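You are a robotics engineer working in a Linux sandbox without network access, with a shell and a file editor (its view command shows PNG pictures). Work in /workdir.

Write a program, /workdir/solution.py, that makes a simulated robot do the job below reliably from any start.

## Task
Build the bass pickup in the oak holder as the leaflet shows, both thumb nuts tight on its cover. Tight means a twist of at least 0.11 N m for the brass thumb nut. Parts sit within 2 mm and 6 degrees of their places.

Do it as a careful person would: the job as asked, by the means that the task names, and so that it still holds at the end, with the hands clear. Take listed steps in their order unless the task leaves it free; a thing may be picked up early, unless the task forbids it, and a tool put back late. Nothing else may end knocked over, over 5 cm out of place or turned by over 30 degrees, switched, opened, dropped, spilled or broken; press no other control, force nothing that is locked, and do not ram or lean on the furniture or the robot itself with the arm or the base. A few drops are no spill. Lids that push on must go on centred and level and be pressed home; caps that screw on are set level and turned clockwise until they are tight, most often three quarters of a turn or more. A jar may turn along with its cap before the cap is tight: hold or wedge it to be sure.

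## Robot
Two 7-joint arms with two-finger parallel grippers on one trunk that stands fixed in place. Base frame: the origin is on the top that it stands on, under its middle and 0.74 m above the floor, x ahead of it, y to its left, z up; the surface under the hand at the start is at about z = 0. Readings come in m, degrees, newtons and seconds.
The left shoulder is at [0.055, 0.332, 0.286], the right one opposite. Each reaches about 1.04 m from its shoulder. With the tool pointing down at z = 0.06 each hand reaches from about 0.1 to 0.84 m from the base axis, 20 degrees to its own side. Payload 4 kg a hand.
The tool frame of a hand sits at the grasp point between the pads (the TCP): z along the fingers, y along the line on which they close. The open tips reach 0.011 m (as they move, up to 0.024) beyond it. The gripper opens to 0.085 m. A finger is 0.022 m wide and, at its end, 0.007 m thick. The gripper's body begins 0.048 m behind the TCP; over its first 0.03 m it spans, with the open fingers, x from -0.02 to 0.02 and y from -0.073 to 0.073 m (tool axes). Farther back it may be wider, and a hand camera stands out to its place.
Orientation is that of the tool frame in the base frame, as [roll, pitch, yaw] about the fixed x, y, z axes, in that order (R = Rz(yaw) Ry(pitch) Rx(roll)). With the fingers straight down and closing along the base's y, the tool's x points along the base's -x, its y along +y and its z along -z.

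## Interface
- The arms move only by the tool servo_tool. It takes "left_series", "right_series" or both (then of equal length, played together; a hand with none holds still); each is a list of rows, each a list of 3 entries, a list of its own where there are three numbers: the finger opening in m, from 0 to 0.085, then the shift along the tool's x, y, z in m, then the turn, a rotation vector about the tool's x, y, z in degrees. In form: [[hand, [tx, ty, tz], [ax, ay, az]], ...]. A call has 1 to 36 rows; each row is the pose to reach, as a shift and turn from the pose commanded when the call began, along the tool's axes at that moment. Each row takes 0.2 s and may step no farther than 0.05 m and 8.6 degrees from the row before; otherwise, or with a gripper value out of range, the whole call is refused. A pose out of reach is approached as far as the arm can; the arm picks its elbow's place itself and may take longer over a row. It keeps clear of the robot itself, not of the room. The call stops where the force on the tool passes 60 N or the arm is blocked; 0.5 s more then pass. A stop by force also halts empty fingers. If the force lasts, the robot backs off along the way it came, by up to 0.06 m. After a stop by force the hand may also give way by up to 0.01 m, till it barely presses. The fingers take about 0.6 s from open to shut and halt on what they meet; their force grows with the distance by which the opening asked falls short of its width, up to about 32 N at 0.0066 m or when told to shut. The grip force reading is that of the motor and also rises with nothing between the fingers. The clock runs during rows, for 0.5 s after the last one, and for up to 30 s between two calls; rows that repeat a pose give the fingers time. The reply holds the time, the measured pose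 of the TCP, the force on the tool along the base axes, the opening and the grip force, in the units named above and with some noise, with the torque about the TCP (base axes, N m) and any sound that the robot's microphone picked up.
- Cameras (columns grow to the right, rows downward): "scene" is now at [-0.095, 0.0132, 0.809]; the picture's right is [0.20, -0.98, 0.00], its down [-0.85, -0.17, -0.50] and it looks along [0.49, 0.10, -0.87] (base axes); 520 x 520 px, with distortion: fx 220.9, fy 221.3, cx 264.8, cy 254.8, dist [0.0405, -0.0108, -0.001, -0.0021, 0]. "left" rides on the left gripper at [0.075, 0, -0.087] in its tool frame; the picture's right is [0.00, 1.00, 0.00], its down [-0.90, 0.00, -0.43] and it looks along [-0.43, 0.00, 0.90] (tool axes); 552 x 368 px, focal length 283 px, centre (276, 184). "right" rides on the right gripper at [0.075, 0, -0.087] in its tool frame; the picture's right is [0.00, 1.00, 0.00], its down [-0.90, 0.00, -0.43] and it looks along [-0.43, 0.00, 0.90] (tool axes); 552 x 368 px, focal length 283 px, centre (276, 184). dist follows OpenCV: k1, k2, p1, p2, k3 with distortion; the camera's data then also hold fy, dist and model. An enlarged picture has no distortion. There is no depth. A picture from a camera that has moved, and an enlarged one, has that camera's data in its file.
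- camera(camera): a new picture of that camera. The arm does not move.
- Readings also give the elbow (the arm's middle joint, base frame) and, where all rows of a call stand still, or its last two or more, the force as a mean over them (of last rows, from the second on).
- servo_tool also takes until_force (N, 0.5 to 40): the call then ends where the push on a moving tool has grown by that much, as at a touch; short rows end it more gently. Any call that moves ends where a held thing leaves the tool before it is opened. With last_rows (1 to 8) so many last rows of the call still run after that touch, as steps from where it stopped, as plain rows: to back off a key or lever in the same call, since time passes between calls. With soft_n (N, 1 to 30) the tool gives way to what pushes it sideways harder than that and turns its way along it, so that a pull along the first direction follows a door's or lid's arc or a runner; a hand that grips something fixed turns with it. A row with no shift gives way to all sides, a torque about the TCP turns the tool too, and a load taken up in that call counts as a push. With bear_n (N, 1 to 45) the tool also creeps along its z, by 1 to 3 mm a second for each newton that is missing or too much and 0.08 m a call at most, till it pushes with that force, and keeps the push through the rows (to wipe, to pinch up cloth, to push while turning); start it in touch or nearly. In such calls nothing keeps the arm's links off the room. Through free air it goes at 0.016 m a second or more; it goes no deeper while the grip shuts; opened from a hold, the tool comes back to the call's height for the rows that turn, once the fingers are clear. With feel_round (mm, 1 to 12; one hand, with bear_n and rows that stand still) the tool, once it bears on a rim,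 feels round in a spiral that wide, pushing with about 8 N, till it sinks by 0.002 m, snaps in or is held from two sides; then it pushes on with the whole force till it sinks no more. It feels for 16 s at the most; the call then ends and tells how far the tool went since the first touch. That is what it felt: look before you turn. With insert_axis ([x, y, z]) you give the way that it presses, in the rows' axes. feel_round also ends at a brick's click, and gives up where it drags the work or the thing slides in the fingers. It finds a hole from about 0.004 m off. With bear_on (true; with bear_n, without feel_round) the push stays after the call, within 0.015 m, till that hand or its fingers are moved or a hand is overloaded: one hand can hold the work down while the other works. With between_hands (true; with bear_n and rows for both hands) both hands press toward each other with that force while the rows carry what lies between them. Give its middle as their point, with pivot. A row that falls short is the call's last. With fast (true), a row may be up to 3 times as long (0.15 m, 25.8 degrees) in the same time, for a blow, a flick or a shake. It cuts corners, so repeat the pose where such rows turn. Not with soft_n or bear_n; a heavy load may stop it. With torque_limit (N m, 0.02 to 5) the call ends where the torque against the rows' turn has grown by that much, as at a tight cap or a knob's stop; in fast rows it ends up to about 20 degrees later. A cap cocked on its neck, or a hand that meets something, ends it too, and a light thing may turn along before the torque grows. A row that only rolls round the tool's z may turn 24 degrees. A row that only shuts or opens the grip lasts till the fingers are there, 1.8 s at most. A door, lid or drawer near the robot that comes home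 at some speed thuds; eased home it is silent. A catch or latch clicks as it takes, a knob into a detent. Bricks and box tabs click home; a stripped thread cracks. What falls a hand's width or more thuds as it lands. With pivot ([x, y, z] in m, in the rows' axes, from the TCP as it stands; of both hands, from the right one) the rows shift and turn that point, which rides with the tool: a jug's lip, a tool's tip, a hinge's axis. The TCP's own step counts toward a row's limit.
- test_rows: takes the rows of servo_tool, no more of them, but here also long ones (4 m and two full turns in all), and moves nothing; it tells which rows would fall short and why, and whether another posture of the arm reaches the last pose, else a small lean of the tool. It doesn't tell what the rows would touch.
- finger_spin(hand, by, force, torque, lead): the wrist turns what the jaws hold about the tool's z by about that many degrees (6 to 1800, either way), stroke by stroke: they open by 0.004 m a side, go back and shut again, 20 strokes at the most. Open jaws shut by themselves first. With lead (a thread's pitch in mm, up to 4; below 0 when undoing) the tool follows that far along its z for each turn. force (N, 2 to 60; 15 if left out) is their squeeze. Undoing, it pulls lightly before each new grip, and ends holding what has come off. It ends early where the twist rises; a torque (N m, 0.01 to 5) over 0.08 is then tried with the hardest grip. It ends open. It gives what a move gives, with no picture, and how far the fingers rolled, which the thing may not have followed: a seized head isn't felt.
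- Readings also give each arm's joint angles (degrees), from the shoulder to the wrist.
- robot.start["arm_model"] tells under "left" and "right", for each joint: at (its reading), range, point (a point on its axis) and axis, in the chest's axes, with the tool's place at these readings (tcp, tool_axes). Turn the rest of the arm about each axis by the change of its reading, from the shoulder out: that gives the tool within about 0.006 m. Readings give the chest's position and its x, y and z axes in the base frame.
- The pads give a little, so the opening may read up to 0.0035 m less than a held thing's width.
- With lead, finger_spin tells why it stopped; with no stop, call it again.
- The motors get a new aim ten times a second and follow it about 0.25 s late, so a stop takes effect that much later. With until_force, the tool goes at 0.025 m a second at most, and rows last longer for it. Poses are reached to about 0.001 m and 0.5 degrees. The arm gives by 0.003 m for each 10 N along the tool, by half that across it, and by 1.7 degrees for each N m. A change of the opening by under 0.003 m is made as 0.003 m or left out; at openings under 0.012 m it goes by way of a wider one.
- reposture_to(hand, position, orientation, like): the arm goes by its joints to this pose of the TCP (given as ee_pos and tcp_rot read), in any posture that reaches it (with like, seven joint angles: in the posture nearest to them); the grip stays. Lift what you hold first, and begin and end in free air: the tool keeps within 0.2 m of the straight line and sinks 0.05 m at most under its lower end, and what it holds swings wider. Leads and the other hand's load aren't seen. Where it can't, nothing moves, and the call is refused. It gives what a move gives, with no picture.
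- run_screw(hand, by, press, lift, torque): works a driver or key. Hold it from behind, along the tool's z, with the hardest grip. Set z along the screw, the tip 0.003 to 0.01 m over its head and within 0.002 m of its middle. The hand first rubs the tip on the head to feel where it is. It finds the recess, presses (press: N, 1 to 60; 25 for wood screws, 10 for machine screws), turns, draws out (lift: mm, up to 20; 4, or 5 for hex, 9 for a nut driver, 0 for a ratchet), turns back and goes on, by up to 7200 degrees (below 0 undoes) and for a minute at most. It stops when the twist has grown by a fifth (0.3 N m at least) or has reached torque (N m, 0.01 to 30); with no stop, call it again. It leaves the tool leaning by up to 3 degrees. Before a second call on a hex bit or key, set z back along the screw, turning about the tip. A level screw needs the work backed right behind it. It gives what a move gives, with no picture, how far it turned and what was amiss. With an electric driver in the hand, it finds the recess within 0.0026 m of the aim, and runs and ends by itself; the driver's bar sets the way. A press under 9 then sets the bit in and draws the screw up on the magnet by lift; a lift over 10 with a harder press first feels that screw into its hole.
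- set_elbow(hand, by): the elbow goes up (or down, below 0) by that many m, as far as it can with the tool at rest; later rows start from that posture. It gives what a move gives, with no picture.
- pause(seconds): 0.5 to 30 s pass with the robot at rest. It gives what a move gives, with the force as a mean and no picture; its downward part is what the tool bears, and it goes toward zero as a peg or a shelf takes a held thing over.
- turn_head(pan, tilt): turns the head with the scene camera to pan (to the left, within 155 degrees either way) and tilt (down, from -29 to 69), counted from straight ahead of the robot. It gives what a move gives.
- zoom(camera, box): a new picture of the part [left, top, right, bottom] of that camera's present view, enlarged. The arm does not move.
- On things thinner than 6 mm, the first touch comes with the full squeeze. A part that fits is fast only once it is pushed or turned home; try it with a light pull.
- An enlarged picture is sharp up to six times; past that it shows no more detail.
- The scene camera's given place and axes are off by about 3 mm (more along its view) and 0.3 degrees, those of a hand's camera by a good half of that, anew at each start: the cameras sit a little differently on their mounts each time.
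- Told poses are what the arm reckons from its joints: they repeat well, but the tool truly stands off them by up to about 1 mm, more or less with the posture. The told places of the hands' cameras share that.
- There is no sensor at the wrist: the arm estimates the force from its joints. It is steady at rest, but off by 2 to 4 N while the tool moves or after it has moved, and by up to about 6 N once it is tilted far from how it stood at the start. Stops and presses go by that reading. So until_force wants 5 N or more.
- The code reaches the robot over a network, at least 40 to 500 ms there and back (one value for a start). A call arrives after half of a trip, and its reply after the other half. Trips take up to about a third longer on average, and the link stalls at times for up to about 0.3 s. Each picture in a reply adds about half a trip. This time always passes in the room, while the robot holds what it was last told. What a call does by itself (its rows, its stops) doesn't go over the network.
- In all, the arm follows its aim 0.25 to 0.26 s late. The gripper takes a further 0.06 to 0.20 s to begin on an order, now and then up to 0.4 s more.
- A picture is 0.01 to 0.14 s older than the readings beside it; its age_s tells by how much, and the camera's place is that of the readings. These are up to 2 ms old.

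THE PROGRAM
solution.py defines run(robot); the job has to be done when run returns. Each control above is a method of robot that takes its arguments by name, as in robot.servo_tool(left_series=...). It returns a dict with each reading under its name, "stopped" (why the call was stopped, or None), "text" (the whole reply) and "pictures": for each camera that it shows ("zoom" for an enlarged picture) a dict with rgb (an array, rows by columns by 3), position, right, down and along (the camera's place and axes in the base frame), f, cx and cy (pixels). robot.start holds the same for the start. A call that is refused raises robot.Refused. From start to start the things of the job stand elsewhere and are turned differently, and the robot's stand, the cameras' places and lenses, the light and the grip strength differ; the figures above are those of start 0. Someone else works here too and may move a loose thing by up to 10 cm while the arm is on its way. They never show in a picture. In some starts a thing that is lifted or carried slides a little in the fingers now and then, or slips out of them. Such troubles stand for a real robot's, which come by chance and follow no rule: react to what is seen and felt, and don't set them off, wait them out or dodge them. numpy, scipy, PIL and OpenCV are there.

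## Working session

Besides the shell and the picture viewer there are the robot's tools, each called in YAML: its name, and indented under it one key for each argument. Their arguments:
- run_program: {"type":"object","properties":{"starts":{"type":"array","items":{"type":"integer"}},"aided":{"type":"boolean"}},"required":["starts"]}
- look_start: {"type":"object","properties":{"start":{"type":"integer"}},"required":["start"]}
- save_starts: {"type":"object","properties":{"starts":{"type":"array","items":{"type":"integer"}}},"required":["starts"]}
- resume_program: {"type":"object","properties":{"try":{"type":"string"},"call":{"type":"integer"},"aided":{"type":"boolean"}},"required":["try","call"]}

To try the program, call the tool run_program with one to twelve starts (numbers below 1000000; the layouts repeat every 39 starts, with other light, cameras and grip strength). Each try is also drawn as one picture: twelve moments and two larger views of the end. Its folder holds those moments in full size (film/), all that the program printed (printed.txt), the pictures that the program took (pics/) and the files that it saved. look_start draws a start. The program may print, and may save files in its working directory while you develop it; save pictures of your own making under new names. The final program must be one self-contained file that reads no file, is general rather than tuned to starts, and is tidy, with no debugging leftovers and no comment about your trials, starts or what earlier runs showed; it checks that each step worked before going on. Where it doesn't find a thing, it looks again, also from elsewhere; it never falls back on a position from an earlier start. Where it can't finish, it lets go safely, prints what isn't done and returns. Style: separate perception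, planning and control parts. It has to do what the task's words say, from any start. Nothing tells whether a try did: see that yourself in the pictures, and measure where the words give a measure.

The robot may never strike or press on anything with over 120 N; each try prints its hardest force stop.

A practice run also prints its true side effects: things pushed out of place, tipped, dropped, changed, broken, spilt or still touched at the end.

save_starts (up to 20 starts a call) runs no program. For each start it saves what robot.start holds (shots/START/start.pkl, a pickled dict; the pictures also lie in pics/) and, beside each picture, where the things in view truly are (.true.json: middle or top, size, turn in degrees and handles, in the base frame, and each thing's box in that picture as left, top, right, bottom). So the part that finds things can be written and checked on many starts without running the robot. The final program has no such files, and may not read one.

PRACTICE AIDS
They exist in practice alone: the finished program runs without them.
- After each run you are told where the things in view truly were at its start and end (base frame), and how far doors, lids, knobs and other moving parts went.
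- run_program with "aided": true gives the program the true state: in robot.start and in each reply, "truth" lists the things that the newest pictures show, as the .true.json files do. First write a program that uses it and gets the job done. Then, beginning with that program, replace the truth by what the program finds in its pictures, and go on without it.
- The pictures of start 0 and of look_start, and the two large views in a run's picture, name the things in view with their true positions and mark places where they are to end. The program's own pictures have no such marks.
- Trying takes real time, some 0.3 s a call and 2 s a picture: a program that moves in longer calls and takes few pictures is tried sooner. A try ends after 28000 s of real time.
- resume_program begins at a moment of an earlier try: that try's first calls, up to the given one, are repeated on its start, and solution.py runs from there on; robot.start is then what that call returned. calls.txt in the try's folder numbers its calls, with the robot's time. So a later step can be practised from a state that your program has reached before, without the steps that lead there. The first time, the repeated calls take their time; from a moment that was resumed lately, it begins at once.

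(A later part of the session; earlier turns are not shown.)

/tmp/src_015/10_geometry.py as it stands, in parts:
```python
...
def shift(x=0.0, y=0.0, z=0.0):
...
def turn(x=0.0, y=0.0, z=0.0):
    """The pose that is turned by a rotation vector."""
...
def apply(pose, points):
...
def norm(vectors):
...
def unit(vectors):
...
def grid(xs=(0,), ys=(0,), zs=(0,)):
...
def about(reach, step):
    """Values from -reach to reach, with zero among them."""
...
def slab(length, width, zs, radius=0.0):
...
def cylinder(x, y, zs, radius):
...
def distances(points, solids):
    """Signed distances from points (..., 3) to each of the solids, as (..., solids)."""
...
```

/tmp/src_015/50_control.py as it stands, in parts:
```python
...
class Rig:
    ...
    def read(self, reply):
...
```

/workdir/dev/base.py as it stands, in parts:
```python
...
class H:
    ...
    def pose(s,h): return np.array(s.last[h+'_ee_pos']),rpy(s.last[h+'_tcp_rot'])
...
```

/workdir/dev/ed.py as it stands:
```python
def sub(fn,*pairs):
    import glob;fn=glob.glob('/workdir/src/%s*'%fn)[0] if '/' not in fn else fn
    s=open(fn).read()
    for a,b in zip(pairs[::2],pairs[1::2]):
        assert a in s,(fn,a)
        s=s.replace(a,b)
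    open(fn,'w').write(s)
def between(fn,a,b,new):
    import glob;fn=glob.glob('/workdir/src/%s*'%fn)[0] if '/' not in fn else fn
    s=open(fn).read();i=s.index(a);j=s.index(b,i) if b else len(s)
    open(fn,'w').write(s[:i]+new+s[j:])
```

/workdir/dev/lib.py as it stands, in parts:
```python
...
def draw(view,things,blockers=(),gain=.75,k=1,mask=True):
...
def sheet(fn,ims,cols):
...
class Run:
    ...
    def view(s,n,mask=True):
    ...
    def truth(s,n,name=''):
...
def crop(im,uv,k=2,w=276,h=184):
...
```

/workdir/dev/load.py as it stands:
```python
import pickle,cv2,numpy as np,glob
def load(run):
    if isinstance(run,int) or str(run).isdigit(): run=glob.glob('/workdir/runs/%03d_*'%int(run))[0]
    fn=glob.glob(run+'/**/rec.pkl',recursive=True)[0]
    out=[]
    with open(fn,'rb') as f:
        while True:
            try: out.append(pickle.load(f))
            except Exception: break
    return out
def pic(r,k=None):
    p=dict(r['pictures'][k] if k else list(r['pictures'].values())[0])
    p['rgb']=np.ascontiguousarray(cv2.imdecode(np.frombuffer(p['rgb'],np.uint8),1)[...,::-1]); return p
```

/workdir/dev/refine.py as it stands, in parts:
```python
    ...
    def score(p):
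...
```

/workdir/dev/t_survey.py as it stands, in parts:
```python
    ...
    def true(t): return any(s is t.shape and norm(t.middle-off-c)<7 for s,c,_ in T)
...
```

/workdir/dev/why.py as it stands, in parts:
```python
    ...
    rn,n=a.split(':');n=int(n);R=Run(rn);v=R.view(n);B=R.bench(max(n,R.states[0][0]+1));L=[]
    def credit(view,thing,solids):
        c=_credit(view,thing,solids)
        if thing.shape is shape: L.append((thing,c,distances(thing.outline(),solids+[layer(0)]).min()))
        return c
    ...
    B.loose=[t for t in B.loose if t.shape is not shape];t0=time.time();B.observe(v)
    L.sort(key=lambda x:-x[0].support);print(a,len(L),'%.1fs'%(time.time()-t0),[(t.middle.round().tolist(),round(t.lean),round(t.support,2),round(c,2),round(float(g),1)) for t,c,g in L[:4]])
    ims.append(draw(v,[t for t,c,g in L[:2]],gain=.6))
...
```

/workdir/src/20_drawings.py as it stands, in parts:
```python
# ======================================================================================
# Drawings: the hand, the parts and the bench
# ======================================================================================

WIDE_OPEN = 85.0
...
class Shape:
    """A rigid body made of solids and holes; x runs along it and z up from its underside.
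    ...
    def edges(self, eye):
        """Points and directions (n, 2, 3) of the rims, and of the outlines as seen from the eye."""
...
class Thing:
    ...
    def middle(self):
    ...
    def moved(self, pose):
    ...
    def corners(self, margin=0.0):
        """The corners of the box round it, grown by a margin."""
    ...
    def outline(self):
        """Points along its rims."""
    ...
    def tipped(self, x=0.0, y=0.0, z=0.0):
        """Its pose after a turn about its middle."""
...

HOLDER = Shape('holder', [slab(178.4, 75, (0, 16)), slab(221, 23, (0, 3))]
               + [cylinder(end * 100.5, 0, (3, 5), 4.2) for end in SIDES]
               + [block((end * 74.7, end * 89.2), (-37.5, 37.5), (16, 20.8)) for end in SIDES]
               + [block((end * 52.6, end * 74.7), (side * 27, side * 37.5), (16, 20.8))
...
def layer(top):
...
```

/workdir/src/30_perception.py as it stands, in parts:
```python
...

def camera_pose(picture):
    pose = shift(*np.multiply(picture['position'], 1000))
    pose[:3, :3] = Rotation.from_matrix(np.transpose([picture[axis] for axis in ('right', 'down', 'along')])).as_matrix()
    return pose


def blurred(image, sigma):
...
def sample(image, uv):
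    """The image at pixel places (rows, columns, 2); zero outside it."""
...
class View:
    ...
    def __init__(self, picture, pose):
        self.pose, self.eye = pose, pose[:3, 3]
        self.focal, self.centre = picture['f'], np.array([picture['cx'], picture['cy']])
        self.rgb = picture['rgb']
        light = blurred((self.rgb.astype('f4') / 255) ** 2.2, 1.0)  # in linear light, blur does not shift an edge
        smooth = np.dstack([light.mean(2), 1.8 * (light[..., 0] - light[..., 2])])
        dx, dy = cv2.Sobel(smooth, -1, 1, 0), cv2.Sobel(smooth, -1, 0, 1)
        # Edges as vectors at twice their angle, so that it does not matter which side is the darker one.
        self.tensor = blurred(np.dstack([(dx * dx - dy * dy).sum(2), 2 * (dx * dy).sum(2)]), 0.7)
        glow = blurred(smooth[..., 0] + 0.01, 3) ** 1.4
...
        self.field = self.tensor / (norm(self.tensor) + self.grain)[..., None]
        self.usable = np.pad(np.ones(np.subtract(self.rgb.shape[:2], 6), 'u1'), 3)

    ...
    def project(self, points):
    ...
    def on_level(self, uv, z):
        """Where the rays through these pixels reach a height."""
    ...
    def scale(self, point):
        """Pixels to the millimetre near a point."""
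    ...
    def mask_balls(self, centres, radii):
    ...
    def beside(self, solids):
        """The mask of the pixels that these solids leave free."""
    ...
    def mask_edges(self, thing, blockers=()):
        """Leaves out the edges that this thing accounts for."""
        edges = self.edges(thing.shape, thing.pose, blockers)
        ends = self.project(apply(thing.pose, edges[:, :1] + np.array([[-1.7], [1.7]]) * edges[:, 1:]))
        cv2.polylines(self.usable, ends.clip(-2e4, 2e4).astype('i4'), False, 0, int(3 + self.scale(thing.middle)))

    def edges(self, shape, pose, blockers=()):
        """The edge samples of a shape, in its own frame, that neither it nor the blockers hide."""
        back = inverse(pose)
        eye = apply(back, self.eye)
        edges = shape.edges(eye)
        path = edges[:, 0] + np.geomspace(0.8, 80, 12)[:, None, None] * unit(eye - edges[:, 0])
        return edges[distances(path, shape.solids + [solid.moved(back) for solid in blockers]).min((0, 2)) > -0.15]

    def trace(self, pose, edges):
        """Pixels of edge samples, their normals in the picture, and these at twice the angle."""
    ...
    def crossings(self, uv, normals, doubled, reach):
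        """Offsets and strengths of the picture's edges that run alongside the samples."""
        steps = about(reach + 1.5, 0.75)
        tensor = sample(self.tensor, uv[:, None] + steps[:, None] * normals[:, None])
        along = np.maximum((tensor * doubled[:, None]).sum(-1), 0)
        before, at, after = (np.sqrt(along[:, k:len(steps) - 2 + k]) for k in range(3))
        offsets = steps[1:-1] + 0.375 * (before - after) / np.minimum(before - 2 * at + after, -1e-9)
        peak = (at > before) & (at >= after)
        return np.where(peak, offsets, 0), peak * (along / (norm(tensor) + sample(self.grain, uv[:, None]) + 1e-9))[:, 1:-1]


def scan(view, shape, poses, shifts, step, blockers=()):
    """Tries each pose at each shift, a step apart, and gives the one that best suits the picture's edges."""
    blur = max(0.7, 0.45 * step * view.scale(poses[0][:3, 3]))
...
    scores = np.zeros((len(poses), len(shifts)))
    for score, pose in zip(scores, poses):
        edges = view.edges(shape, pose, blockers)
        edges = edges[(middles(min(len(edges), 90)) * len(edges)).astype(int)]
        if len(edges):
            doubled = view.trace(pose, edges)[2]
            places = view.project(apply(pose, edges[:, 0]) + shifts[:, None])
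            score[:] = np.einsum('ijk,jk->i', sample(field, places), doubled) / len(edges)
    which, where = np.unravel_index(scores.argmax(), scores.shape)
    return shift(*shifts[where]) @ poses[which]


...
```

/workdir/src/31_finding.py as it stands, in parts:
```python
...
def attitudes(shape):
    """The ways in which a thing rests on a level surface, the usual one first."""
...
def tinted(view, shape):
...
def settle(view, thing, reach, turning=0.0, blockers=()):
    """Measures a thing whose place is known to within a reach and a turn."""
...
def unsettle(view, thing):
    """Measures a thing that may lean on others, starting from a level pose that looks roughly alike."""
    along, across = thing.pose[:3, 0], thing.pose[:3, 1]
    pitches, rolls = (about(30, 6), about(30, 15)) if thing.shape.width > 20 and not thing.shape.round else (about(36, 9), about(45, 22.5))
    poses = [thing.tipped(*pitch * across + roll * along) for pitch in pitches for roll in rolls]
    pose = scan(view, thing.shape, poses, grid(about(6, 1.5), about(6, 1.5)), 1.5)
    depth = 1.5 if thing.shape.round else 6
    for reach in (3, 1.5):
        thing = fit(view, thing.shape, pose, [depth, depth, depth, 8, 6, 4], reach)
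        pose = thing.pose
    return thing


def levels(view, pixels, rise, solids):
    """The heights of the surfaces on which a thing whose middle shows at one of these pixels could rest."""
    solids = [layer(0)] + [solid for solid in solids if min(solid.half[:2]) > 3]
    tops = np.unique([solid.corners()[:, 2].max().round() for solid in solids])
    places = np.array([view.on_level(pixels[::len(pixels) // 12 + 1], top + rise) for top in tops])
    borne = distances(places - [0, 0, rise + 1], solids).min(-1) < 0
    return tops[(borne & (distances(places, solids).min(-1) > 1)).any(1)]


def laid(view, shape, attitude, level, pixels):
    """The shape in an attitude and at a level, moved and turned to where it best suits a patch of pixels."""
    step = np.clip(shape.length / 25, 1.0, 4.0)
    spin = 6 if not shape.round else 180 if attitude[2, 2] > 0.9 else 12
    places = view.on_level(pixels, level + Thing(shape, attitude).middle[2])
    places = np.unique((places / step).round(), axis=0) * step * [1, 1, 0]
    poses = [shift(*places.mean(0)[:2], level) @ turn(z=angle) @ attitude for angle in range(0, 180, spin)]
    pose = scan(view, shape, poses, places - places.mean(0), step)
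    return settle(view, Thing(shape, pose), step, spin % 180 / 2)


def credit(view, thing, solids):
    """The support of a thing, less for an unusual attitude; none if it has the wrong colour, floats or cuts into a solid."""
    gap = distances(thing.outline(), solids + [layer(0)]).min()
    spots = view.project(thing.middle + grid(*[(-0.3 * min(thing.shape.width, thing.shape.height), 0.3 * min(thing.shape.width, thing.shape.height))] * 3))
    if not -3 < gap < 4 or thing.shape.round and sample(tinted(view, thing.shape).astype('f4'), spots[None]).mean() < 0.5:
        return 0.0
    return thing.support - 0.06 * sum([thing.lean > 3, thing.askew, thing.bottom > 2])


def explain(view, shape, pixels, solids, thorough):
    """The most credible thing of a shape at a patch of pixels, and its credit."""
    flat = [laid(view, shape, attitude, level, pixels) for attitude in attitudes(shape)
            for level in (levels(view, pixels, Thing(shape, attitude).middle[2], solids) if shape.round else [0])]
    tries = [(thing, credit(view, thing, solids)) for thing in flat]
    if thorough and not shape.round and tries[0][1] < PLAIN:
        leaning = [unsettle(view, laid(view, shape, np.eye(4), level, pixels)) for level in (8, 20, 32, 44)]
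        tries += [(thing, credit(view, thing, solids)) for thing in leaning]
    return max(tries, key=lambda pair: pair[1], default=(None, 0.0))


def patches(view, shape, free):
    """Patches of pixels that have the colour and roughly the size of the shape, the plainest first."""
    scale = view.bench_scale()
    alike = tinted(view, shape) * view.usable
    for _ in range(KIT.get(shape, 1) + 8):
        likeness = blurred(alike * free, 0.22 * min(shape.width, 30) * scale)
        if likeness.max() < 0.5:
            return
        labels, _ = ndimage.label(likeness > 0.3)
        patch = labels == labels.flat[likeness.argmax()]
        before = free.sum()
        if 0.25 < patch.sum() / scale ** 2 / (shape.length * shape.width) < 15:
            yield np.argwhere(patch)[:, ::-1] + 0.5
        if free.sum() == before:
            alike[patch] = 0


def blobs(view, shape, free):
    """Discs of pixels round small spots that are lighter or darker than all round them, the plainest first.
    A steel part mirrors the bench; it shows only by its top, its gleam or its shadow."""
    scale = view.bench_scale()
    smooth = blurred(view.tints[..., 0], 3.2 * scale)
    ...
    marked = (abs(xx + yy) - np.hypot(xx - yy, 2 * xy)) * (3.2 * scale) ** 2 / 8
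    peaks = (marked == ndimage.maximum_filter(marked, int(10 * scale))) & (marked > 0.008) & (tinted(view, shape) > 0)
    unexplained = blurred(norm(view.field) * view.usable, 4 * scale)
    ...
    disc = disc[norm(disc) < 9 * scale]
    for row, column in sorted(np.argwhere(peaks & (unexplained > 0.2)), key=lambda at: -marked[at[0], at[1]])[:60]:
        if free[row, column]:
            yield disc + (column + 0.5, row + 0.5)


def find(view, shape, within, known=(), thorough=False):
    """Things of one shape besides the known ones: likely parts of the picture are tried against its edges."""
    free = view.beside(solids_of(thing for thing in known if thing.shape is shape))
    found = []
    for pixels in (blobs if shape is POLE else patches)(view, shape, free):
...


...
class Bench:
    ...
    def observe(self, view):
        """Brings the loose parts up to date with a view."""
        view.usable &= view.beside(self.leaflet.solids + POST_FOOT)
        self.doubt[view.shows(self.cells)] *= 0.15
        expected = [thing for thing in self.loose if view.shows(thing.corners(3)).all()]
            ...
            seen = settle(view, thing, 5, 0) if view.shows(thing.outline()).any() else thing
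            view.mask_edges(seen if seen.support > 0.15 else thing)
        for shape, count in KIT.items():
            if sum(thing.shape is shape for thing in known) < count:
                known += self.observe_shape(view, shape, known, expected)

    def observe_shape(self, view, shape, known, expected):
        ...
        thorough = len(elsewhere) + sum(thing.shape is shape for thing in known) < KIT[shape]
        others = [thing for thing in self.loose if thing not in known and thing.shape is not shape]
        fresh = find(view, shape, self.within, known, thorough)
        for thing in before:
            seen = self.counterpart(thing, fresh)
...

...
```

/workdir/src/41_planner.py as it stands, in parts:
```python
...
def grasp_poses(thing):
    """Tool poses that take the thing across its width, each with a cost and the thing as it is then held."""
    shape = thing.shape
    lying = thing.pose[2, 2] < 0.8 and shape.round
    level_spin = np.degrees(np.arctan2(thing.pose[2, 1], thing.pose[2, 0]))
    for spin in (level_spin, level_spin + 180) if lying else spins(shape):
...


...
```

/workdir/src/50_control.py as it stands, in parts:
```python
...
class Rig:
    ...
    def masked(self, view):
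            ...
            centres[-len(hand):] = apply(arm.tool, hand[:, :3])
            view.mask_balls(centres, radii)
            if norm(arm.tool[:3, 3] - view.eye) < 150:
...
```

View /workdir/pics/s0.png

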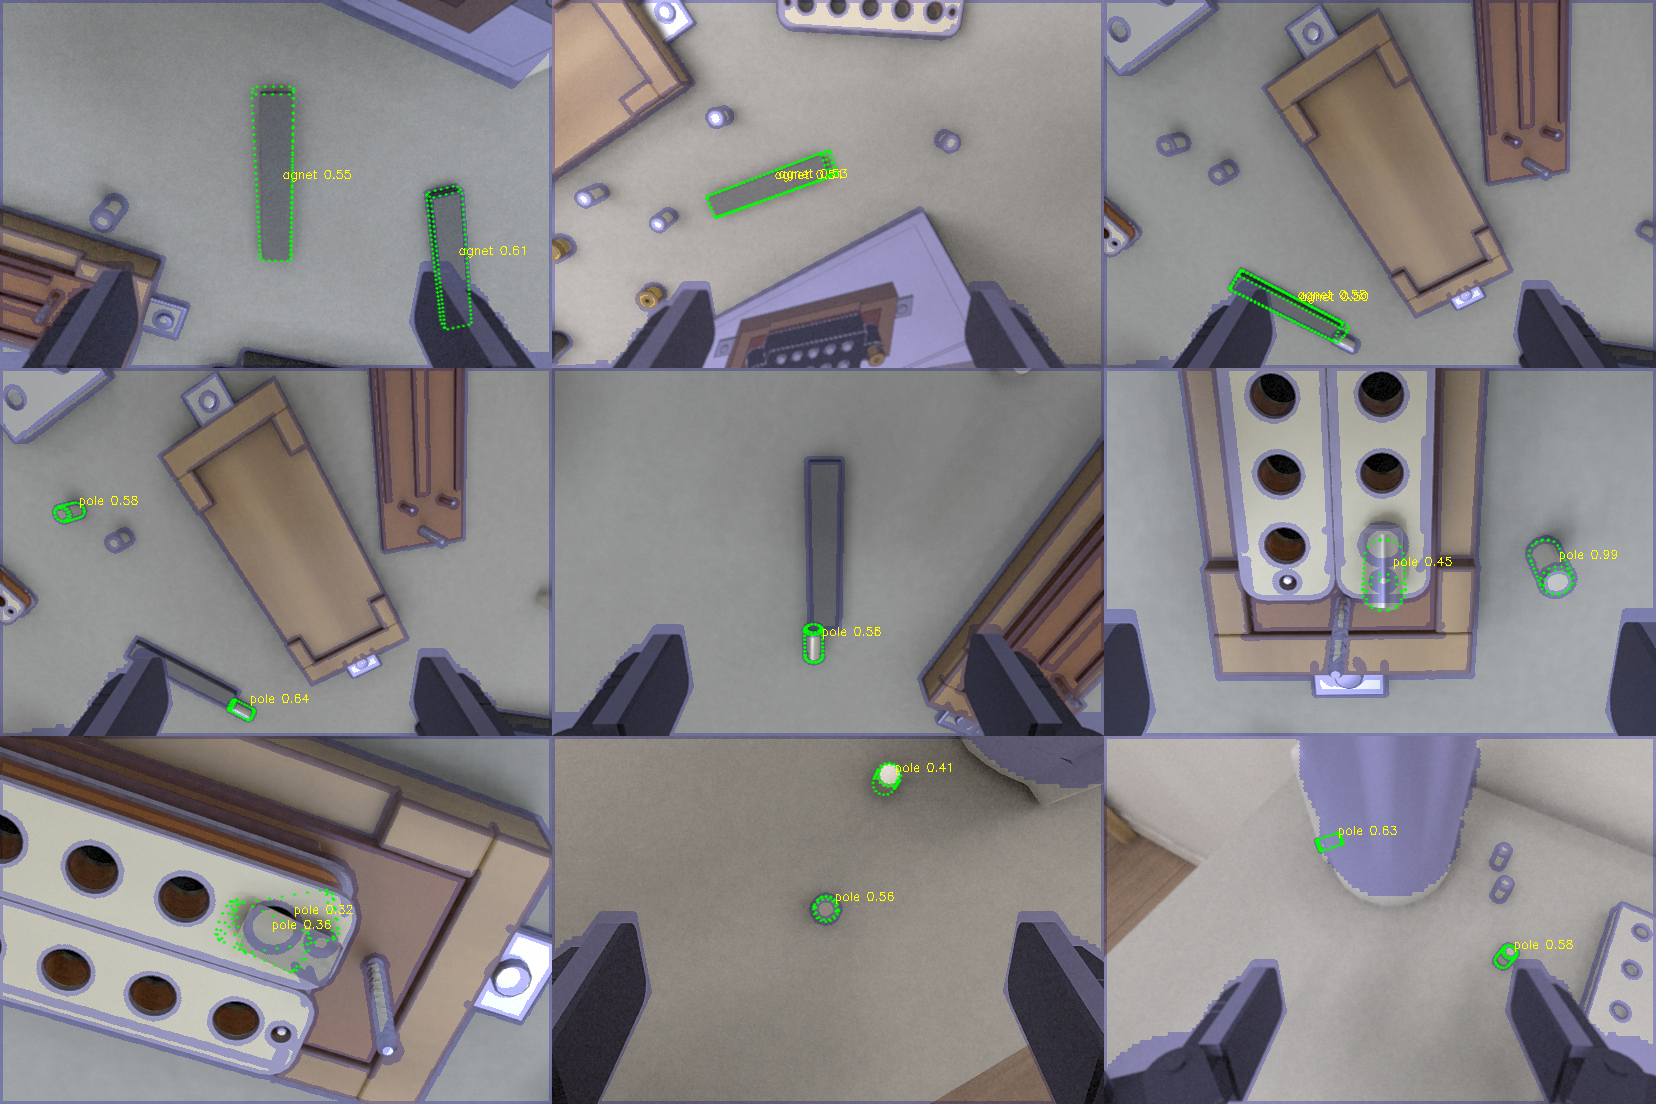

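```bash
cd /workdir; ls shots/7 shots/7/pics; python3 - <<'E'
exec(open('/workdir/dev/lib.py').read())
import json,glob,collections
TN={'pickup base plate':'base plate','bar magnet':'magnet','wound coil':'coil','steel pole':'pole','pickup cover':'cover','brass thumb nut':'thumb nut'}
for s in range(39):
    T={}
    for f in glob.glob(f'shots/{s}/**/*.true.json',recursive=True):
        j=json.load(open(f))
        for t in (j if isinstance(j,list) else j.get('things',j.get('truth',[]))): T[(t['name'],tuple(t.get('centre',t.get('top',()))))]=t
    c=collections.Counter(TN[k[0]] for k in T if k[0] in TN)
    near=[(TN[k[0]],int(k[1][0]*1000),int(k[1][1]*1000)) for k in T if k[0] in TN and (np.hypot(k[1][0]-.055,abs(k[1][1])-.332)<.17 or np.hypot(*k[1][:2])<.15)]
    print(s,sum(c.values()),near,end=' | ')
R=Run('014_3');v=R.view(42);t=settle(v,Thing(MAGNET,shift(441,49,0)@turn(z=[t for t in R.calls[42][2]['truth'] if t['name']=='bar magnet' and t['centre'][1]>0][0]['yaw'])),8,3);print(t.support,t.middle,R.truth(42,'magnet'))
a=draw(v,[t],k=3,gain=.6);uv=v.project(t.middle)*3;a=crop(a,uv,w=300,h=640)
R=Run('015_5');v=R.view(133);tr=[t for t in R.calls[133][2]['truth'] if t['name']=='bar magnet'][0];t=settle(v,Thing(MAGNET,shift(*np.array(tr['centre'][:2])*1000)@turn(z=tr['yaw'])),8,3);print(t.support,t.middle,tr)
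b=draw(v,[t],k=5,gain=.6);b=crop(b,v.project(t.middle)*5,w=800,h=400)
sheet('pics/s0.png',[a,b],2)
E
```

```text
shots/7:
pics
start.pkl

shots/7/pics:
000_left.json
000_left.png
000_left.true.json
000_right.json
000_right.png
000_right.true.json
000_scene.json
000_scene.png
000_scene.true.json
0 16 [('coil', 139, 186), ('pole', 173, 380)] | 1 16 [('base plate', 118, -78), ('thumb nut', 190, 387)] | 2 16 [('pole', 190, 232)] | 3 13 [('base plate', 133, 59)] | 4 13 [('base plate', 181, 228)] | 5 16 [('pole', 148, 338), ('pole', 169, 291), ('pole', 136, 364)] | 6 15 [] | 7 13 [('magnet', 206, 272), ('coil', 167, 379)] | 8 16 [] | 9 11 [] | 10 16 [('pole', 189, 311)] | 11 13 [] | 12 16 [('coil', 61, 478), ('pole', 223, 340)] | 13 16 [('pole', 162, 338)] | 14 12 [] | 15 16 [('thumb nut', 182, 311)] | 16 16 [] | 17 16 [('base plate', 135, 8), ('coil', 143, 200)] | 18 16 [('coil', 79, 458), ('pole', 157, 271)] | 19 11 [] | 20 13 [('base plate', 112, -82), ('magnet', 185, 225), ('coil', 47, 442)] | 21 12 [] | 22 16 [] | 23 14 [('base plate', 38, 183)] | 24 16 [('pole', 158, 285)] | 25 16 [('coil', 105, 219), ('pole', 195, 407), ('pole', 162, 307)] | 26 11 [] | 27 16 [('base plate', 210, 285)] | 28 14 [] | 29 11 [('coil', 188, 366)] | 30 13 [] | 31 16 [] | 32 15 [] | 33 9 [] | 34 13 [('base plate', 174, -223)] | 35 15 [('coil', 131, 195)] | 36 14 [] | 37 14 [] | 38 15 [('coil', 144, 205)] | 0.49118481299047395 [437.6  46.7   3.3] [('bar magnet', [438.0, 47.0, 3.0], None, 0), ('bar magnet', [429.0, -58.0, 3.0], None, 0)]
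0.0 [243.  -77.    3.2] {'name': 'bar magnet', 'centre': [0.251, -0.069, 0.003], 'size': [0.087, 0.015, 0.007], 'yaw': -108.0, 'tilt': 0, 'foot_top_z': [0.0, 0.007]}
```

View /workdir/pics/s0.png

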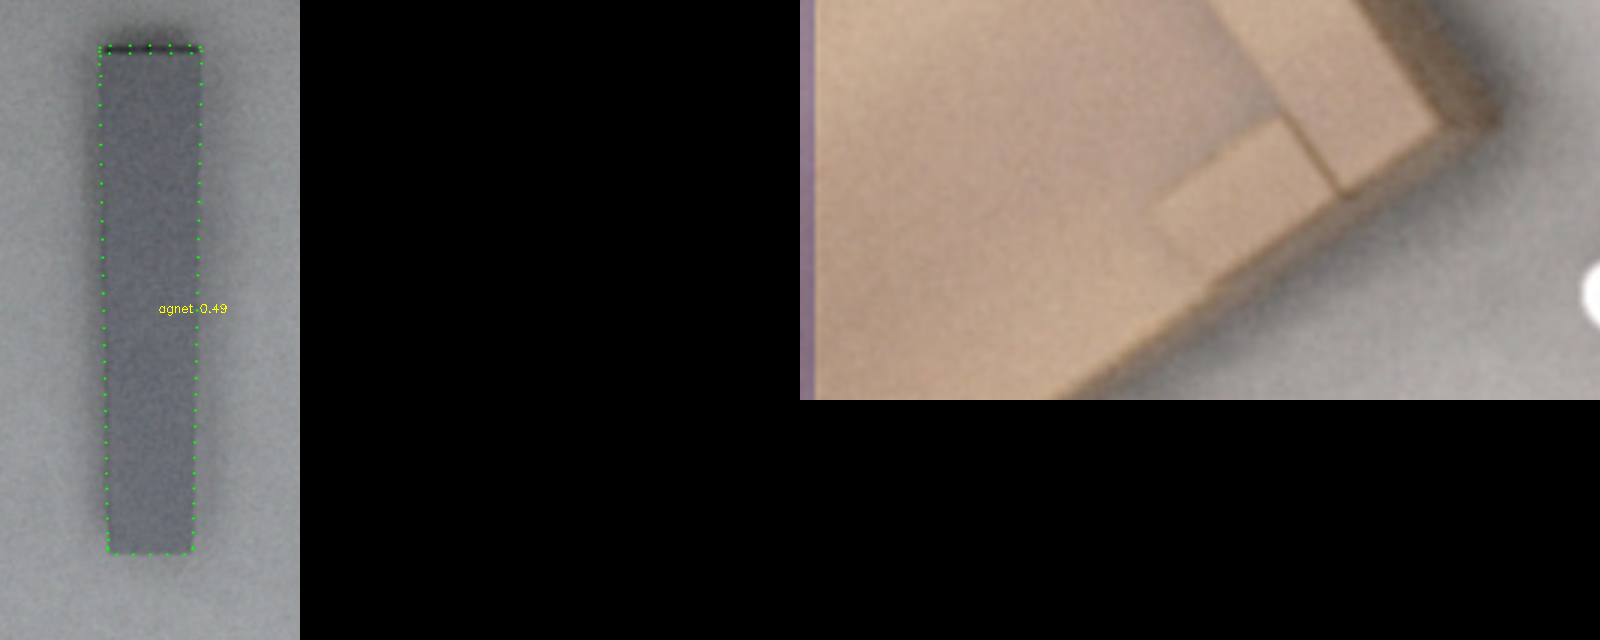

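```bash
cd /workdir; python3 - <<'E'
exec(open('/workdir/dev/ed.py').read())
sub('30','''        path = edges[:, 0] + np.geomspace(0.8, 80, 12)[:, None, None] * unit(eye - edges[:, 0])
        return edges[distances(path, shape.solids + [solid.moved(back) for solid in blockers]).min((0, 2)) > -0.15]
''','''        sight = unit(eye - edges[:, 0])
        path = edges[:, 0] + SIGHT_STEPS[:, None, None] * sight
        clear = distances(path, shape.solids + [solid.moved(back) for solid in blockers]).min((0, 2)) > -0.15
        return edges[clear & (abs((sight * edges[:, 1]).sum(1)) < 0.95)]
''','that neither it nor the blockers hide.','that are neither hidden nor seen end on.',
'''def camera_pose(picture):''','''SIGHT_STEPS = np.geomspace(0.8, 80, 12)  # distances from an edge at which its line of sight is tested


def camera_pose(picture):'''.replace('SIGHT','SIGHT',1),
'''            score[:] = np.einsum('ijk,jk->i', sample(field, places), doubled) / len(edges)
''','''            weights = (((1 + doubled @ doubled.T) / 2) ** 4).sum(1) ** -0.6  # edges in a rare direction count more
            score[:] = np.einsum('ijk,jk,j->i', sample(field, places), doubled, weights) / weights.sum()
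''',
'''    blur = max(0.7, 0.45 * step * view.scale(poses[0][:3, 3]))
    field = blurred(view.field * view.usable[..., None], blur) * np.hypot(blur, 1.5) / 1.5
''','''    blur = max(0.7, 0.45 * step * view.scale(poses[0][:3, 3]))
    span = view.project(Thing(shape, poses[0]).middle + shifts)
    margin = 0.7 * (shape.length + shape.height) * view.scale(poses[0][:3, 3]) + 3 * blur
    (left, top), (right, bottom) = np.clip([span.min(0) - margin, span.max(0) + margin], 0, None).astype(int)
    window = np.s_[top:bottom, left:right]
    if not view.usable[window].any():
        return poses[len(poses) // 2]
    field = blurred(view.field[window] * view.usable[window][..., None], blur)
''',"places = view.project(apply(pose, edges[:, 0]) + shifts[:, None])","places = view.project(apply(pose, edges[:, 0]) + shifts[:, None]) - (left, top)")
sub('30',"# ======================================================================================\n\n\nSIGHT","# ======================================================================================\n\nSIGHT")
sub('20',"(3, 5), 4.2)","(3, 5.5), 5)")
sub('50',"view.mask_balls(centres, radii)","view.mask_balls(centres, np.where(radii > 35, 1.2 * radii, radii))")
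between('31',"def credit(","def patches(",'''def credit(view, thing, solids):
    """The support of a thing, less for an unlikely way of resting; none for a wrong colour or a cut into a solid."""
    shape, solids = thing.shape, solids + [layer(0)]
    gap = distances(thing.outline(), solids).min()
    if shape.round:
        spots = view.project(thing.middle + 0.3 * shape.width * grid(SIDES, SIDES, SIDES))
        if sample(tinted(view, shape).astype('f4'), spots[None]).mean() < 0.5:
            return 0.0
        if not thing.askew and distances([*thing.middle[:2], thing.bottom - 1], solids).min() > 1:
            return 0.0
    oddities = 0.06 * sum([thing.lean > 3, thing.askew, thing.bottom > 2]) + 0.15 * (gap > 3)
    return thing.support - oddities / shape.crispness if gap > (-6 if thing.askew else -3) else 0.0


def explain(view, shape, pixels, solids, thorough):
    """The most credible thing of a shape at a patch of pixels, and its credit."""
    def best(things):
        return max([(thing, credit(view, thing, solids)) for thing in things], key=lambda pair: pair[1], default=(None, 0))

    flat = [laid(view, shape, attitude, level, pixels) for attitude in attitudes(shape)
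            for level in (levels(view, pixels, Thing(shape, attitude).middle[2], solids) if shape.round else [0])]
    if not thorough or best(flat)[1] > PLAIN:
        return best(flat)
    if shape.round:
        starts = sorted((thing for thing in flat if thing.bottom > 10 and thing.support > 0.28), key=lambda thing: -thing.support)[:3]
    else:
        starts = [laid(view, shape, np.eye(4), level, pixels) for level in (8, 20, 32, 44)]
    return best(flat + [unsettle(view, thing) for thing in starts])


''')
sub('31','''    along, across = thing.pose[:3, 0], thing.pose[:3, 1]
    pitches, rolls = (about(30, 6), about(30, 15)) if thing.shape.width > 20 and not thing.shape.round else (about(36, 9), about(45, 22.5))
    poses = [thing.tipped(*pitch * across + roll * along) for pitch in pitches for roll in rolls]
''','''    across = thing.pose[:3, 1]
    along = np.cross(across, (0, 0, 1))
    pitches, rolls = (about(36, 12), about(36, 12)) if thing.shape.round else (about(30, 6), about(30, 15))
    poses = [thing.tipped(*pitch * across + roll * along) for pitch in pitches for roll in rolls]
''',
'''def find(view, shape, within, known=(), thorough=False):
    """Things of one shape besides the known ones: likely parts of the picture are tried against its edges."""
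''','''def find(view, shape, within, known=(), thorough=False):
    """Things of one shape besides the known ones: likely parts of the picture are tried against its edges.
    A thorough search also allows for things that lean on others."""
''',
'''        view.usable &= view.beside(self.leaflet.solids + POST_FOOT)
''','''        view.usable &= view.beside([LEAFLET_STAND.moved(self.leaflet.pose)] + POST_FOOT)
''','''            view.mask_edges(seen if seen.support > 0.15 else thing)
        for shape, count''','''            view.mask_edges(seen if seen.support > 0.15 else thing)
        view.usable &= view.beside([screw.moved(self.frame) for screw in SCREWS])
        for shape, count''',
'''        others = [thing for thing in self.loose if thing not in known and thing.shape is not shape]
        fresh = find(view, shape, self.within, known, thorough)
''','''        fresh = find(view, shape, self.within, known, thorough)
''')
sub('20','''HOLDER = Shape('holder', [slab(178.4, 75, (0, 16)), slab(221, 23, (0, 3))]
               + [cylinder(end * 100.5, 0, (3, 5.5), 5) for end in SIDES]
''','''SCREWS = [cylinder(end * 100.5, 0, (3, 5.5), 5) for end in SIDES]
HOLDER = Shape('holder', [slab(178.4, 75, (0, 16)), slab(221, 23, (0, 3))] + SCREWS
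''')
E
python3 dev/why.py magnet 014_3:42 015_5:133 015_0:24 | sed 's/np.float64//g'; cp pics/s0.png pics/s1.png; python3 dev/why.py pole 015_0:24 015_0:42 015_3:135 015_3:137 015_7:248 015_5:86| sed 's/np.float64//g'; cp pics/s0.png pics/s2.png;  python3 dev/why.py "base plate" 014_4:54 014_4:59 015_5:45| sed 's/np.float64//g';python3 -c "
import cv2,numpy as np
cv2.imwrite('pics/s0.png',np.vstack([cv2.imread('pics/s%d.png'%i) for i in (1,2,0)]))"
```

```text
014_3:42 8 1.2s [([428.0, -58.0, 3.0], 0, (0.61), (0.61), -0.0), ([428.0, -58.0, 3.0], 0, (0.61), (0.61), -0.0), ([444.0, 50.0, 23.0], 13, (0.54), (0.21), 10.4), ([442.0, 49.0, 11.0], 1, (0.51), (0.3), 7.0)]
015_5:133 6 5.8s [([448.0, 179.0, 22.0], 9, (0.57), (0.24), 14.7), ([448.0, 179.0, 22.0], 9, (0.56), (0.23), 14.9), ([448.0, 179.0, 23.0], 13, (0.54), (0.21), 15.0), ([448.0, 179.0, 24.0], 10, (0.53), (0.2), 15.6)]
015_0:24 6 4.7s [([215.0, 37.0, 11.0], 35, (0.67), (0.55), -1.0), ([217.0, 38.0, 14.0], 36, (0.62), (0.5), -0.0), ([221.0, 39.0, 19.0], 36, (0.58), (0.25), 9.4), ([246.0, 49.0, 54.0], 36, (0.46), (0.13), 39.2)]
015_0:24 618 4.8s [([231.0, -16.0, 5.0], 90, (0.76), (0.66), 0.1), ([231.0, -16.0, 5.0], 90, (0.76), (0.66), 0.1), ([234.0, -11.0, 12.0], 90, (0.73), 0.0, -0.7), ([234.0, -11.0, 12.0], 90, (0.73), 0.0, -0.7)]
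015_0:42 100 1.2s [([227.0, -12.0, 12.0], 90, (0.56), 0.0, 0.6), ([227.0, -12.0, 12.0], 90, (0.56), 0.0, 0.6), ([227.0, -12.0, 11.0], 90, (0.55), 0.0, -0.4), ([227.0, -12.0, 11.0], 90, (0.55), 0.0, -0.4)]
015_3:135 163 1.7s [([396.0, 118.0, 9.0], 0, (0.99), (0.99), -0.0), ([396.0, 118.0, 9.0], 0, (0.99), (0.99), -0.0), ([363.0, 126.0, 27.0], 90, (0.55), 0.0, -0.1), ([363.0, 126.0, 27.0], 90, (0.55), 0.0, -0.1)]
015_3:137 76 0.9s [([351.0, 142.0, 50.0], 54, (0.54), (0.24), -0.7), ([351.0, 143.0, 50.0], 45, (0.54), (0.24), -0.7), ([350.0, 146.0, 51.0], 22, (0.44), (0.14), -0.7), ([350.0, 146.0, 52.0], 22, (0.44), (0.14), -0.6)]
015_7:248 104 0.8s [([24.0, 460.0, 9.0], 0, (0.62), (0.62), -0.0), ([24.0, 460.0, 9.0], 0, (0.62), (0.62), -0.0), ([57.0, 413.0, 9.0], 0, (0.58), (0.58), -0.0), ([57.0, 413.0, 9.0], 0, (0.58), (0.58), -0.0)]
015_5:86 152 1.1s [([170.0, 290.0, 9.0], 0, (0.58), (0.58), -0.0), ([170.0, 290.0, 9.0], 0, (0.58), (0.58), -0.0), ([137.0, 363.0, 10.0], 0, (0.58), (0.58), 0.0), ([137.0, 363.0, 10.0], 0, (0.58), (0.58), 0.0)]
014_4:54 6 2.7s [([123.0, 385.0, 31.0], 12, (0.33), (0.21), -0.7), ([126.0, 388.0, 39.0], 15, (0.3), (-0.03), 6.5), ([123.0, 402.0, 50.0], 18, (0.22), (-0.11), 16.6), ([119.0, 382.0, 19.0], 0, (0.21), (0.21), 0.0)]
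014_4:59 6 3.2s [([123.0, 384.0, 33.0], 13, (0.52), (0.4), 0.6), ([122.0, 388.0, 38.0], 15, (0.36), (0.03), 5.7), ([117.0, 393.0, 44.0], 18, (0.22), (-0.11), 13.4), ([123.0, 382.0, 19.0], 0, (0.2), (0.2), 0.1)]
015_5:45 12 6.7s [([299.0, -41.0, 33.0], 12, (0.57), (0.45), -0.8), ([307.0, -30.0, 35.0], 22, (0.2), (0.08), -4.9), ([298.0, -36.0, 33.0], 19, (0.2), 0.0, -10.1), ([298.0, -35.0, 19.0], 0, (0.15), 0.0, -7.0)]
```

View /workdir/pics/s0.png

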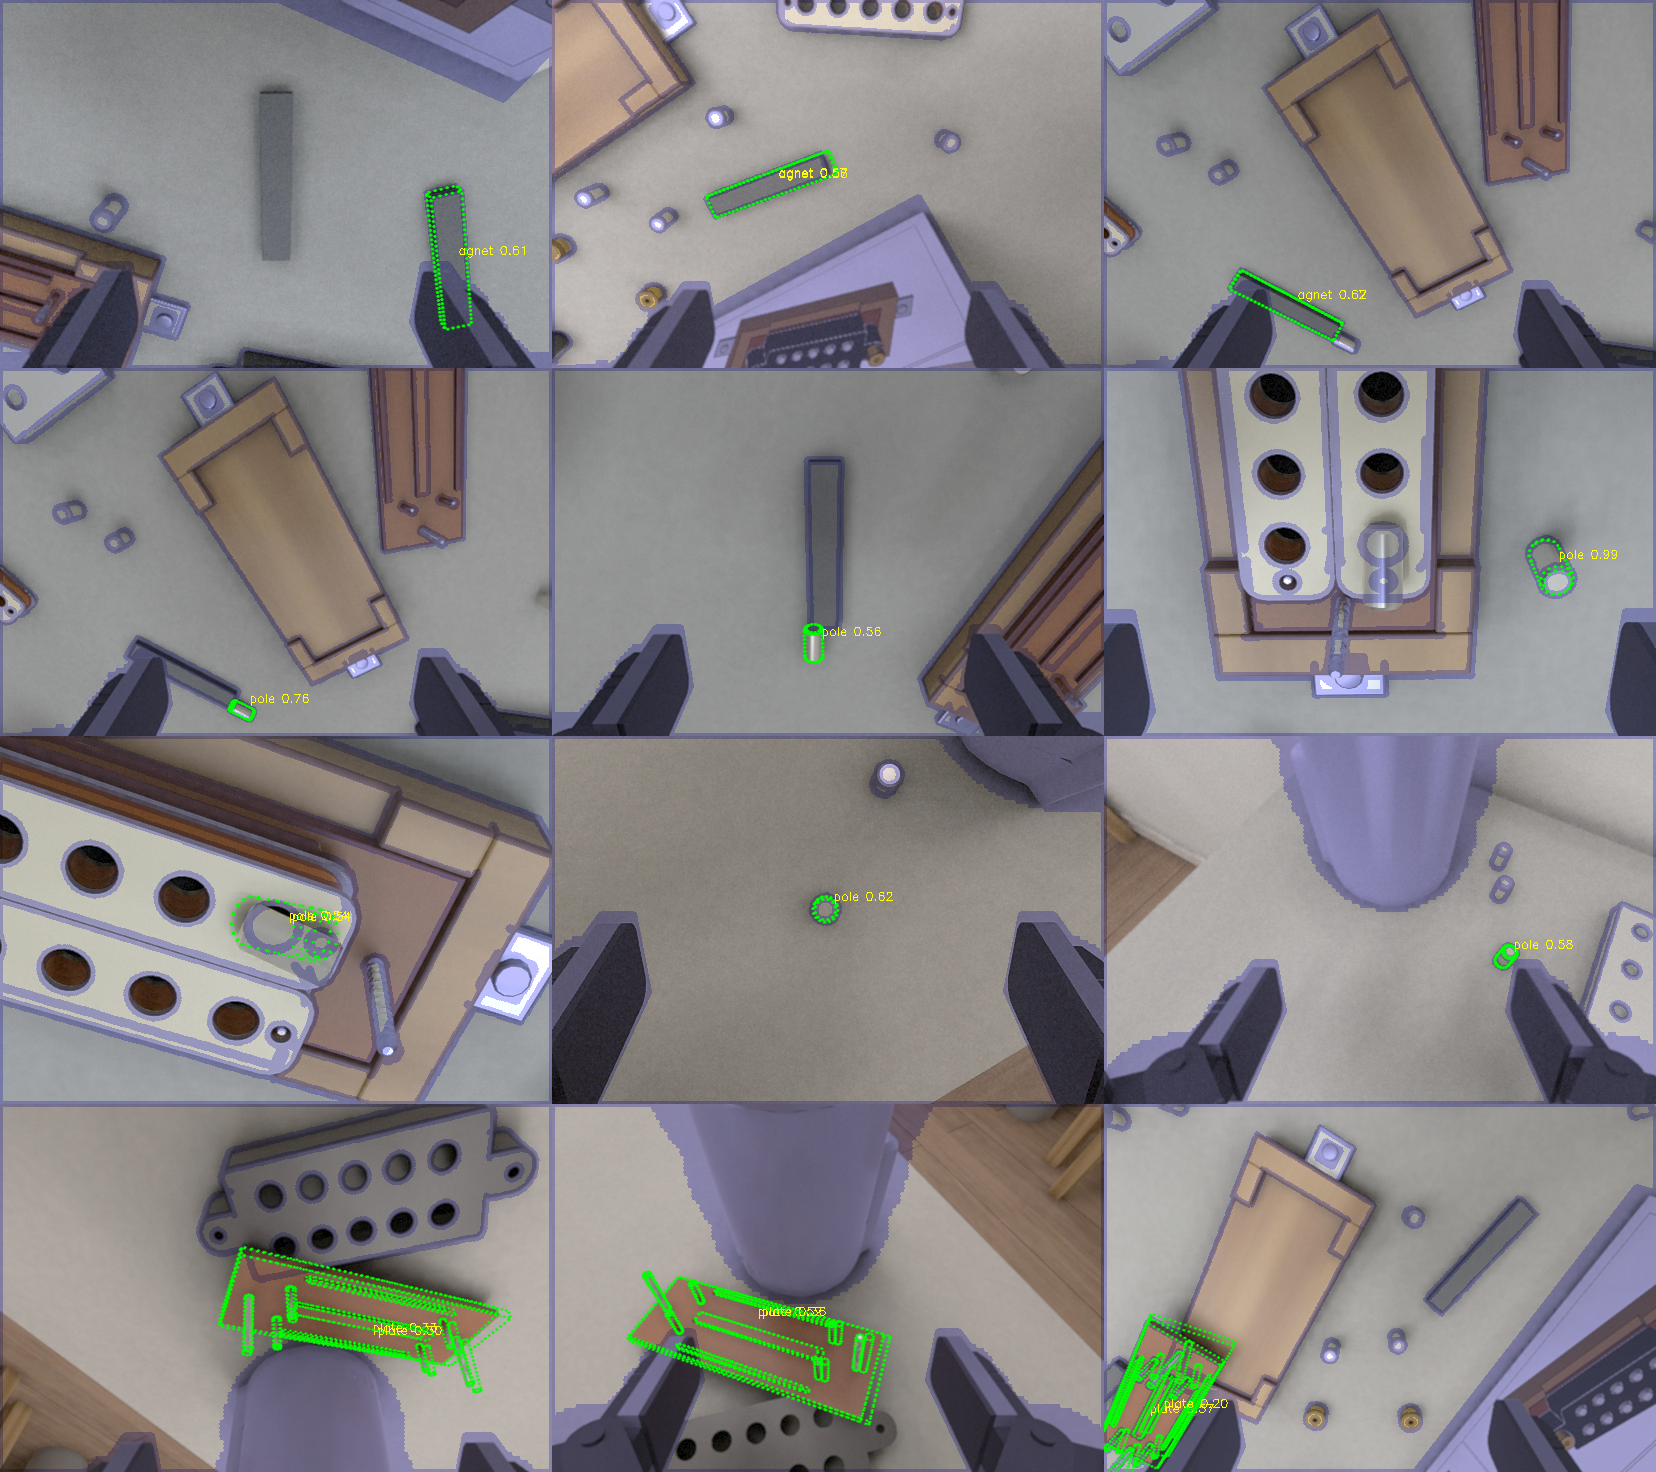

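```bash
cd /workdir; python3 - <<'E'
exec(open('/workdir/dev/ed.py').read())
sub('30','''        glow = blurred(smooth[..., 0] + 0.01, 3) ** 1.4
        self.grain = 5 * glow * np.percentile(norm(self.tensor) / glow, 40)
        self.field = self.tensor / (norm(self.tensor) + self.grain)[..., None]
''','''        energy, glow = norm(self.tensor), blurred(smooth[..., 0] + 0.01, 3) ** 1.4
        self.grain = 5 * glow * np.percentile(energy / glow, 40) + 1e-9
        crest = np.maximum(energy - blurred(energy, 3), 0)  # leaves out the soft edges of shadows
        self.field = unit(self.tensor) * (crest / (energy + self.grain))[..., None]
''',"sample(self.grain, uv[:, None]) + 1e-9)","sample(self.grain, uv[:, None]) + 1e-9)",
'''        """Leaves out the edges that this thing accounts for."""
        edges = self.edges(thing.shape, thing.pose, blockers)
''','''        """Leaves out the edges that this thing accounts for, but not those of others that lie across it."""
        edges = self.edges(thing.shape, thing.pose, blockers)
        if len(edges):
            reach = 1 + 0.5 * self.scale(thing.middle)
            edges = edges[self.crossings(*self.trace(thing.pose, edges), reach)[1].max(1) > 0.5]
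''',"        cv2.polylines(self.usable, ends.clip(-2e4, 2e4).astype('i4'), False, 0, int(3 + self.scale(thing.middle)))",
"        cv2.polylines(self.usable, list(ends.astype('i4')), False, 0, int(3 + self.scale(thing.middle)))")
between('31',"def levels(","def laid(",'''def levels(view, pixel, rise, solids):
    """The heights of the surfaces on which a thing whose middle shows near this pixel could rest."""
    solids = [solid for solid in solids if min(solid.half[:2]) > 3] + [layer(0)]
    tops = np.unique([solid.corners()[:, 2].max().round() for solid in solids])
    places = np.array([view.on_level(pixel, top + rise) for top in tops])
    borne = distances(places - [0, 0, rise + 1], solids).min(-1) < 3 * (tops > 0) - 0.5
    return tops[borne & (distances(places, solids).min(-1) > -3)]


''')
sub('31',"levels(view, pixels, Thing","levels(view, pixels.mean(0), Thing",
'''    shape, solids = thing.shape, solids + [layer(0)]
    gap = distances(thing.outline(), solids).min()
''','''    shape = thing.shape
    gap = distances(thing.outline(), solids + [layer(-FAR / 2)]).min()
''','''distances([*thing.middle[:2], thing.bottom - 1], solids).min() > 1:''','''distances([*thing.middle[:2], thing.bottom - 1], solids + [layer(0)]).min() > 1:''',
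'''    oddities = 0.06 * sum([thing.lean > 3, thing.askew, thing.bottom > 2]) + 0.15 * (gap > 3)
    return thing.support - oddities / shape.crispness if gap > (-6 if thing.askew else -3) else 0.0
''','''    if min(gap, thing.bottom) < (-6 if thing.askew else -3):
        return 0.0
    propped = thing.askew or thing.bottom > 2
    return thing.support - 0.06 * (thing.lean > 3) - propped * (0.05 if gap < 3 else 0.3)
''',
"(unexplained > 0.2)","(unexplained > UNEX)","def blobs(","import os\nUNEX=float(os.environ.get('UNEX',.02));MARK=float(os.environ.get('MARK',.008))\ndef blobs(","(marked > 0.008)","(marked > MARK)",
'''        fresh = find(view, shape, self.within, known, thorough)
''','''        later = [thing for thing in self.loose if thing not in known and thing.shape is not shape]
        fresh = find(view, shape, self.within, known + later, thorough)
''')
sub('/workdir/dev/why.py',"if thing.shape is shape: L","if thing.shape is shape and thing not in [x[0] for x in L]: L","for t,c,g in L[:4]]","for t,c,g in L[:3]]","L.sort(key=lambda x:-x[0].support)","L.sort(key=lambda x:-x[1])")
E
cat > /tmp/w.sh <<'E'
python3 dev/why.py magnet 014_3:42 015_5:133 015_0:24 | sed 's/np.float64//g'; cp pics/s0.png pics/s1.png; python3 dev/why.py pole 015_0:24 015_0:42 015_3:135 015_3:137 015_7:248 015_5:86| sed 's/np.float64//g'; cp pics/s0.png pics/s2.png;  python3 dev/why.py "base plate" 014_4:54 014_4:59 015_5:45| sed 's/np.float64//g'
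E
sh /tmp/w.sh
```

```text
014_3:42 6 2.1s [([428.0, -58.0, 3.0], 0, (0.62), (0.62), -0.0), ([438.0, 47.0, 3.0], 0, (0.47), (0.47), 0.0), ([442.0, 49.0, 11.0], 1, (0.51), (0.21), 7.0)]
015_5:133 5 5.7s [([451.0, 176.0, 3.0], 0, (0.3), (0.3), 0.0), ([448.0, 179.0, 22.0], 9, (0.57), (0.21), 14.7), ([448.0, 179.0, 23.0], 13, (0.54), (0.18), 14.6)]
015_0:24 1 2.8s [([209.0, 35.0, 3.0], 0, (0.66), (0.66), 0.0)]
015_0:24 182 2.6s [([224.0, 171.0, 11.0], 0, (0.6), (0.6), 1.0), ([224.0, 171.0, 10.0], 0, (0.58), (0.58), 0.0), ([239.0, 141.0, 9.0], 0, (0.53), (0.53), -0.0)]
015_0:42 94 1.6s [([231.0, -14.0, 11.0], 0, (0.36), (0.36), 1.0), ([231.0, -15.0, 10.0], 0, (0.35), (0.35), 0.0), ([222.0, 12.0, 6.0], 90, (0.32), (0.26), -0.7)]
015_3:135 208 3.0s [([396.0, 118.0, 9.0], 0, (0.98), (0.98), -0.0), ([347.0, 138.0, 48.0], 11, (0.58), (0.47), -2.7), ([348.0, 130.0, 22.0], 82, (0.54), (0.43), -3.2)]
015_3:137 74 1.4s [([338.0, 137.0, 32.0], 75, (0.64), (0.53), -3.6), ([336.0, 136.0, 29.0], 75, (0.55), (0.44), -2.2), ([336.0, 136.0, 29.0], 90, (0.43), (0.32), -2.7)]
015_7:248 34 0.7s [([24.0, 460.0, 9.0], 0, (0.62), (0.62), -0.0), ([57.0, 413.0, 9.0], 0, (0.57), (0.57), -0.0), ([20.0, 457.0, 5.0], 90, (0.39), (0.33), 0.1)]
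015_5:86 109 1.7s [([170.0, 290.0, 9.0], 0, (0.58), (0.58), -0.0), ([170.0, 289.0, 10.0], 0, (0.58), (0.58), 1.0), ([137.0, 363.0, 10.0], 0, (0.58), (0.58), 0.0)]
014_4:54 5 5.0s [([119.0, 377.0, 19.0], 0, (0.17), (0.17), -0.1), ([123.0, 385.0, 32.0], 13, (0.53), (0.17), -0.4), ([127.0, 406.0, 52.0], 39, (0.16), (-0.2), 12.5)]
014_4:59 5 5.0s [([123.0, 382.0, 19.0], 0, (0.2), (0.2), 0.1), ([123.0, 384.0, 33.0], 13, (0.51), (0.15), 0.7), ([127.0, 388.0, 33.0], 15, (0.32), (-0.04), 3.9)]
015_5:45 10 6.2s [([299.0, -41.0, 33.0], 12, (0.55), (0.44), -0.7), ([298.0, -44.0, 33.0], 13, (0.37), (0.26), -2.7), ([297.0, -35.0, 19.0], 0, (0.14), 0.0, -7.0)]
```

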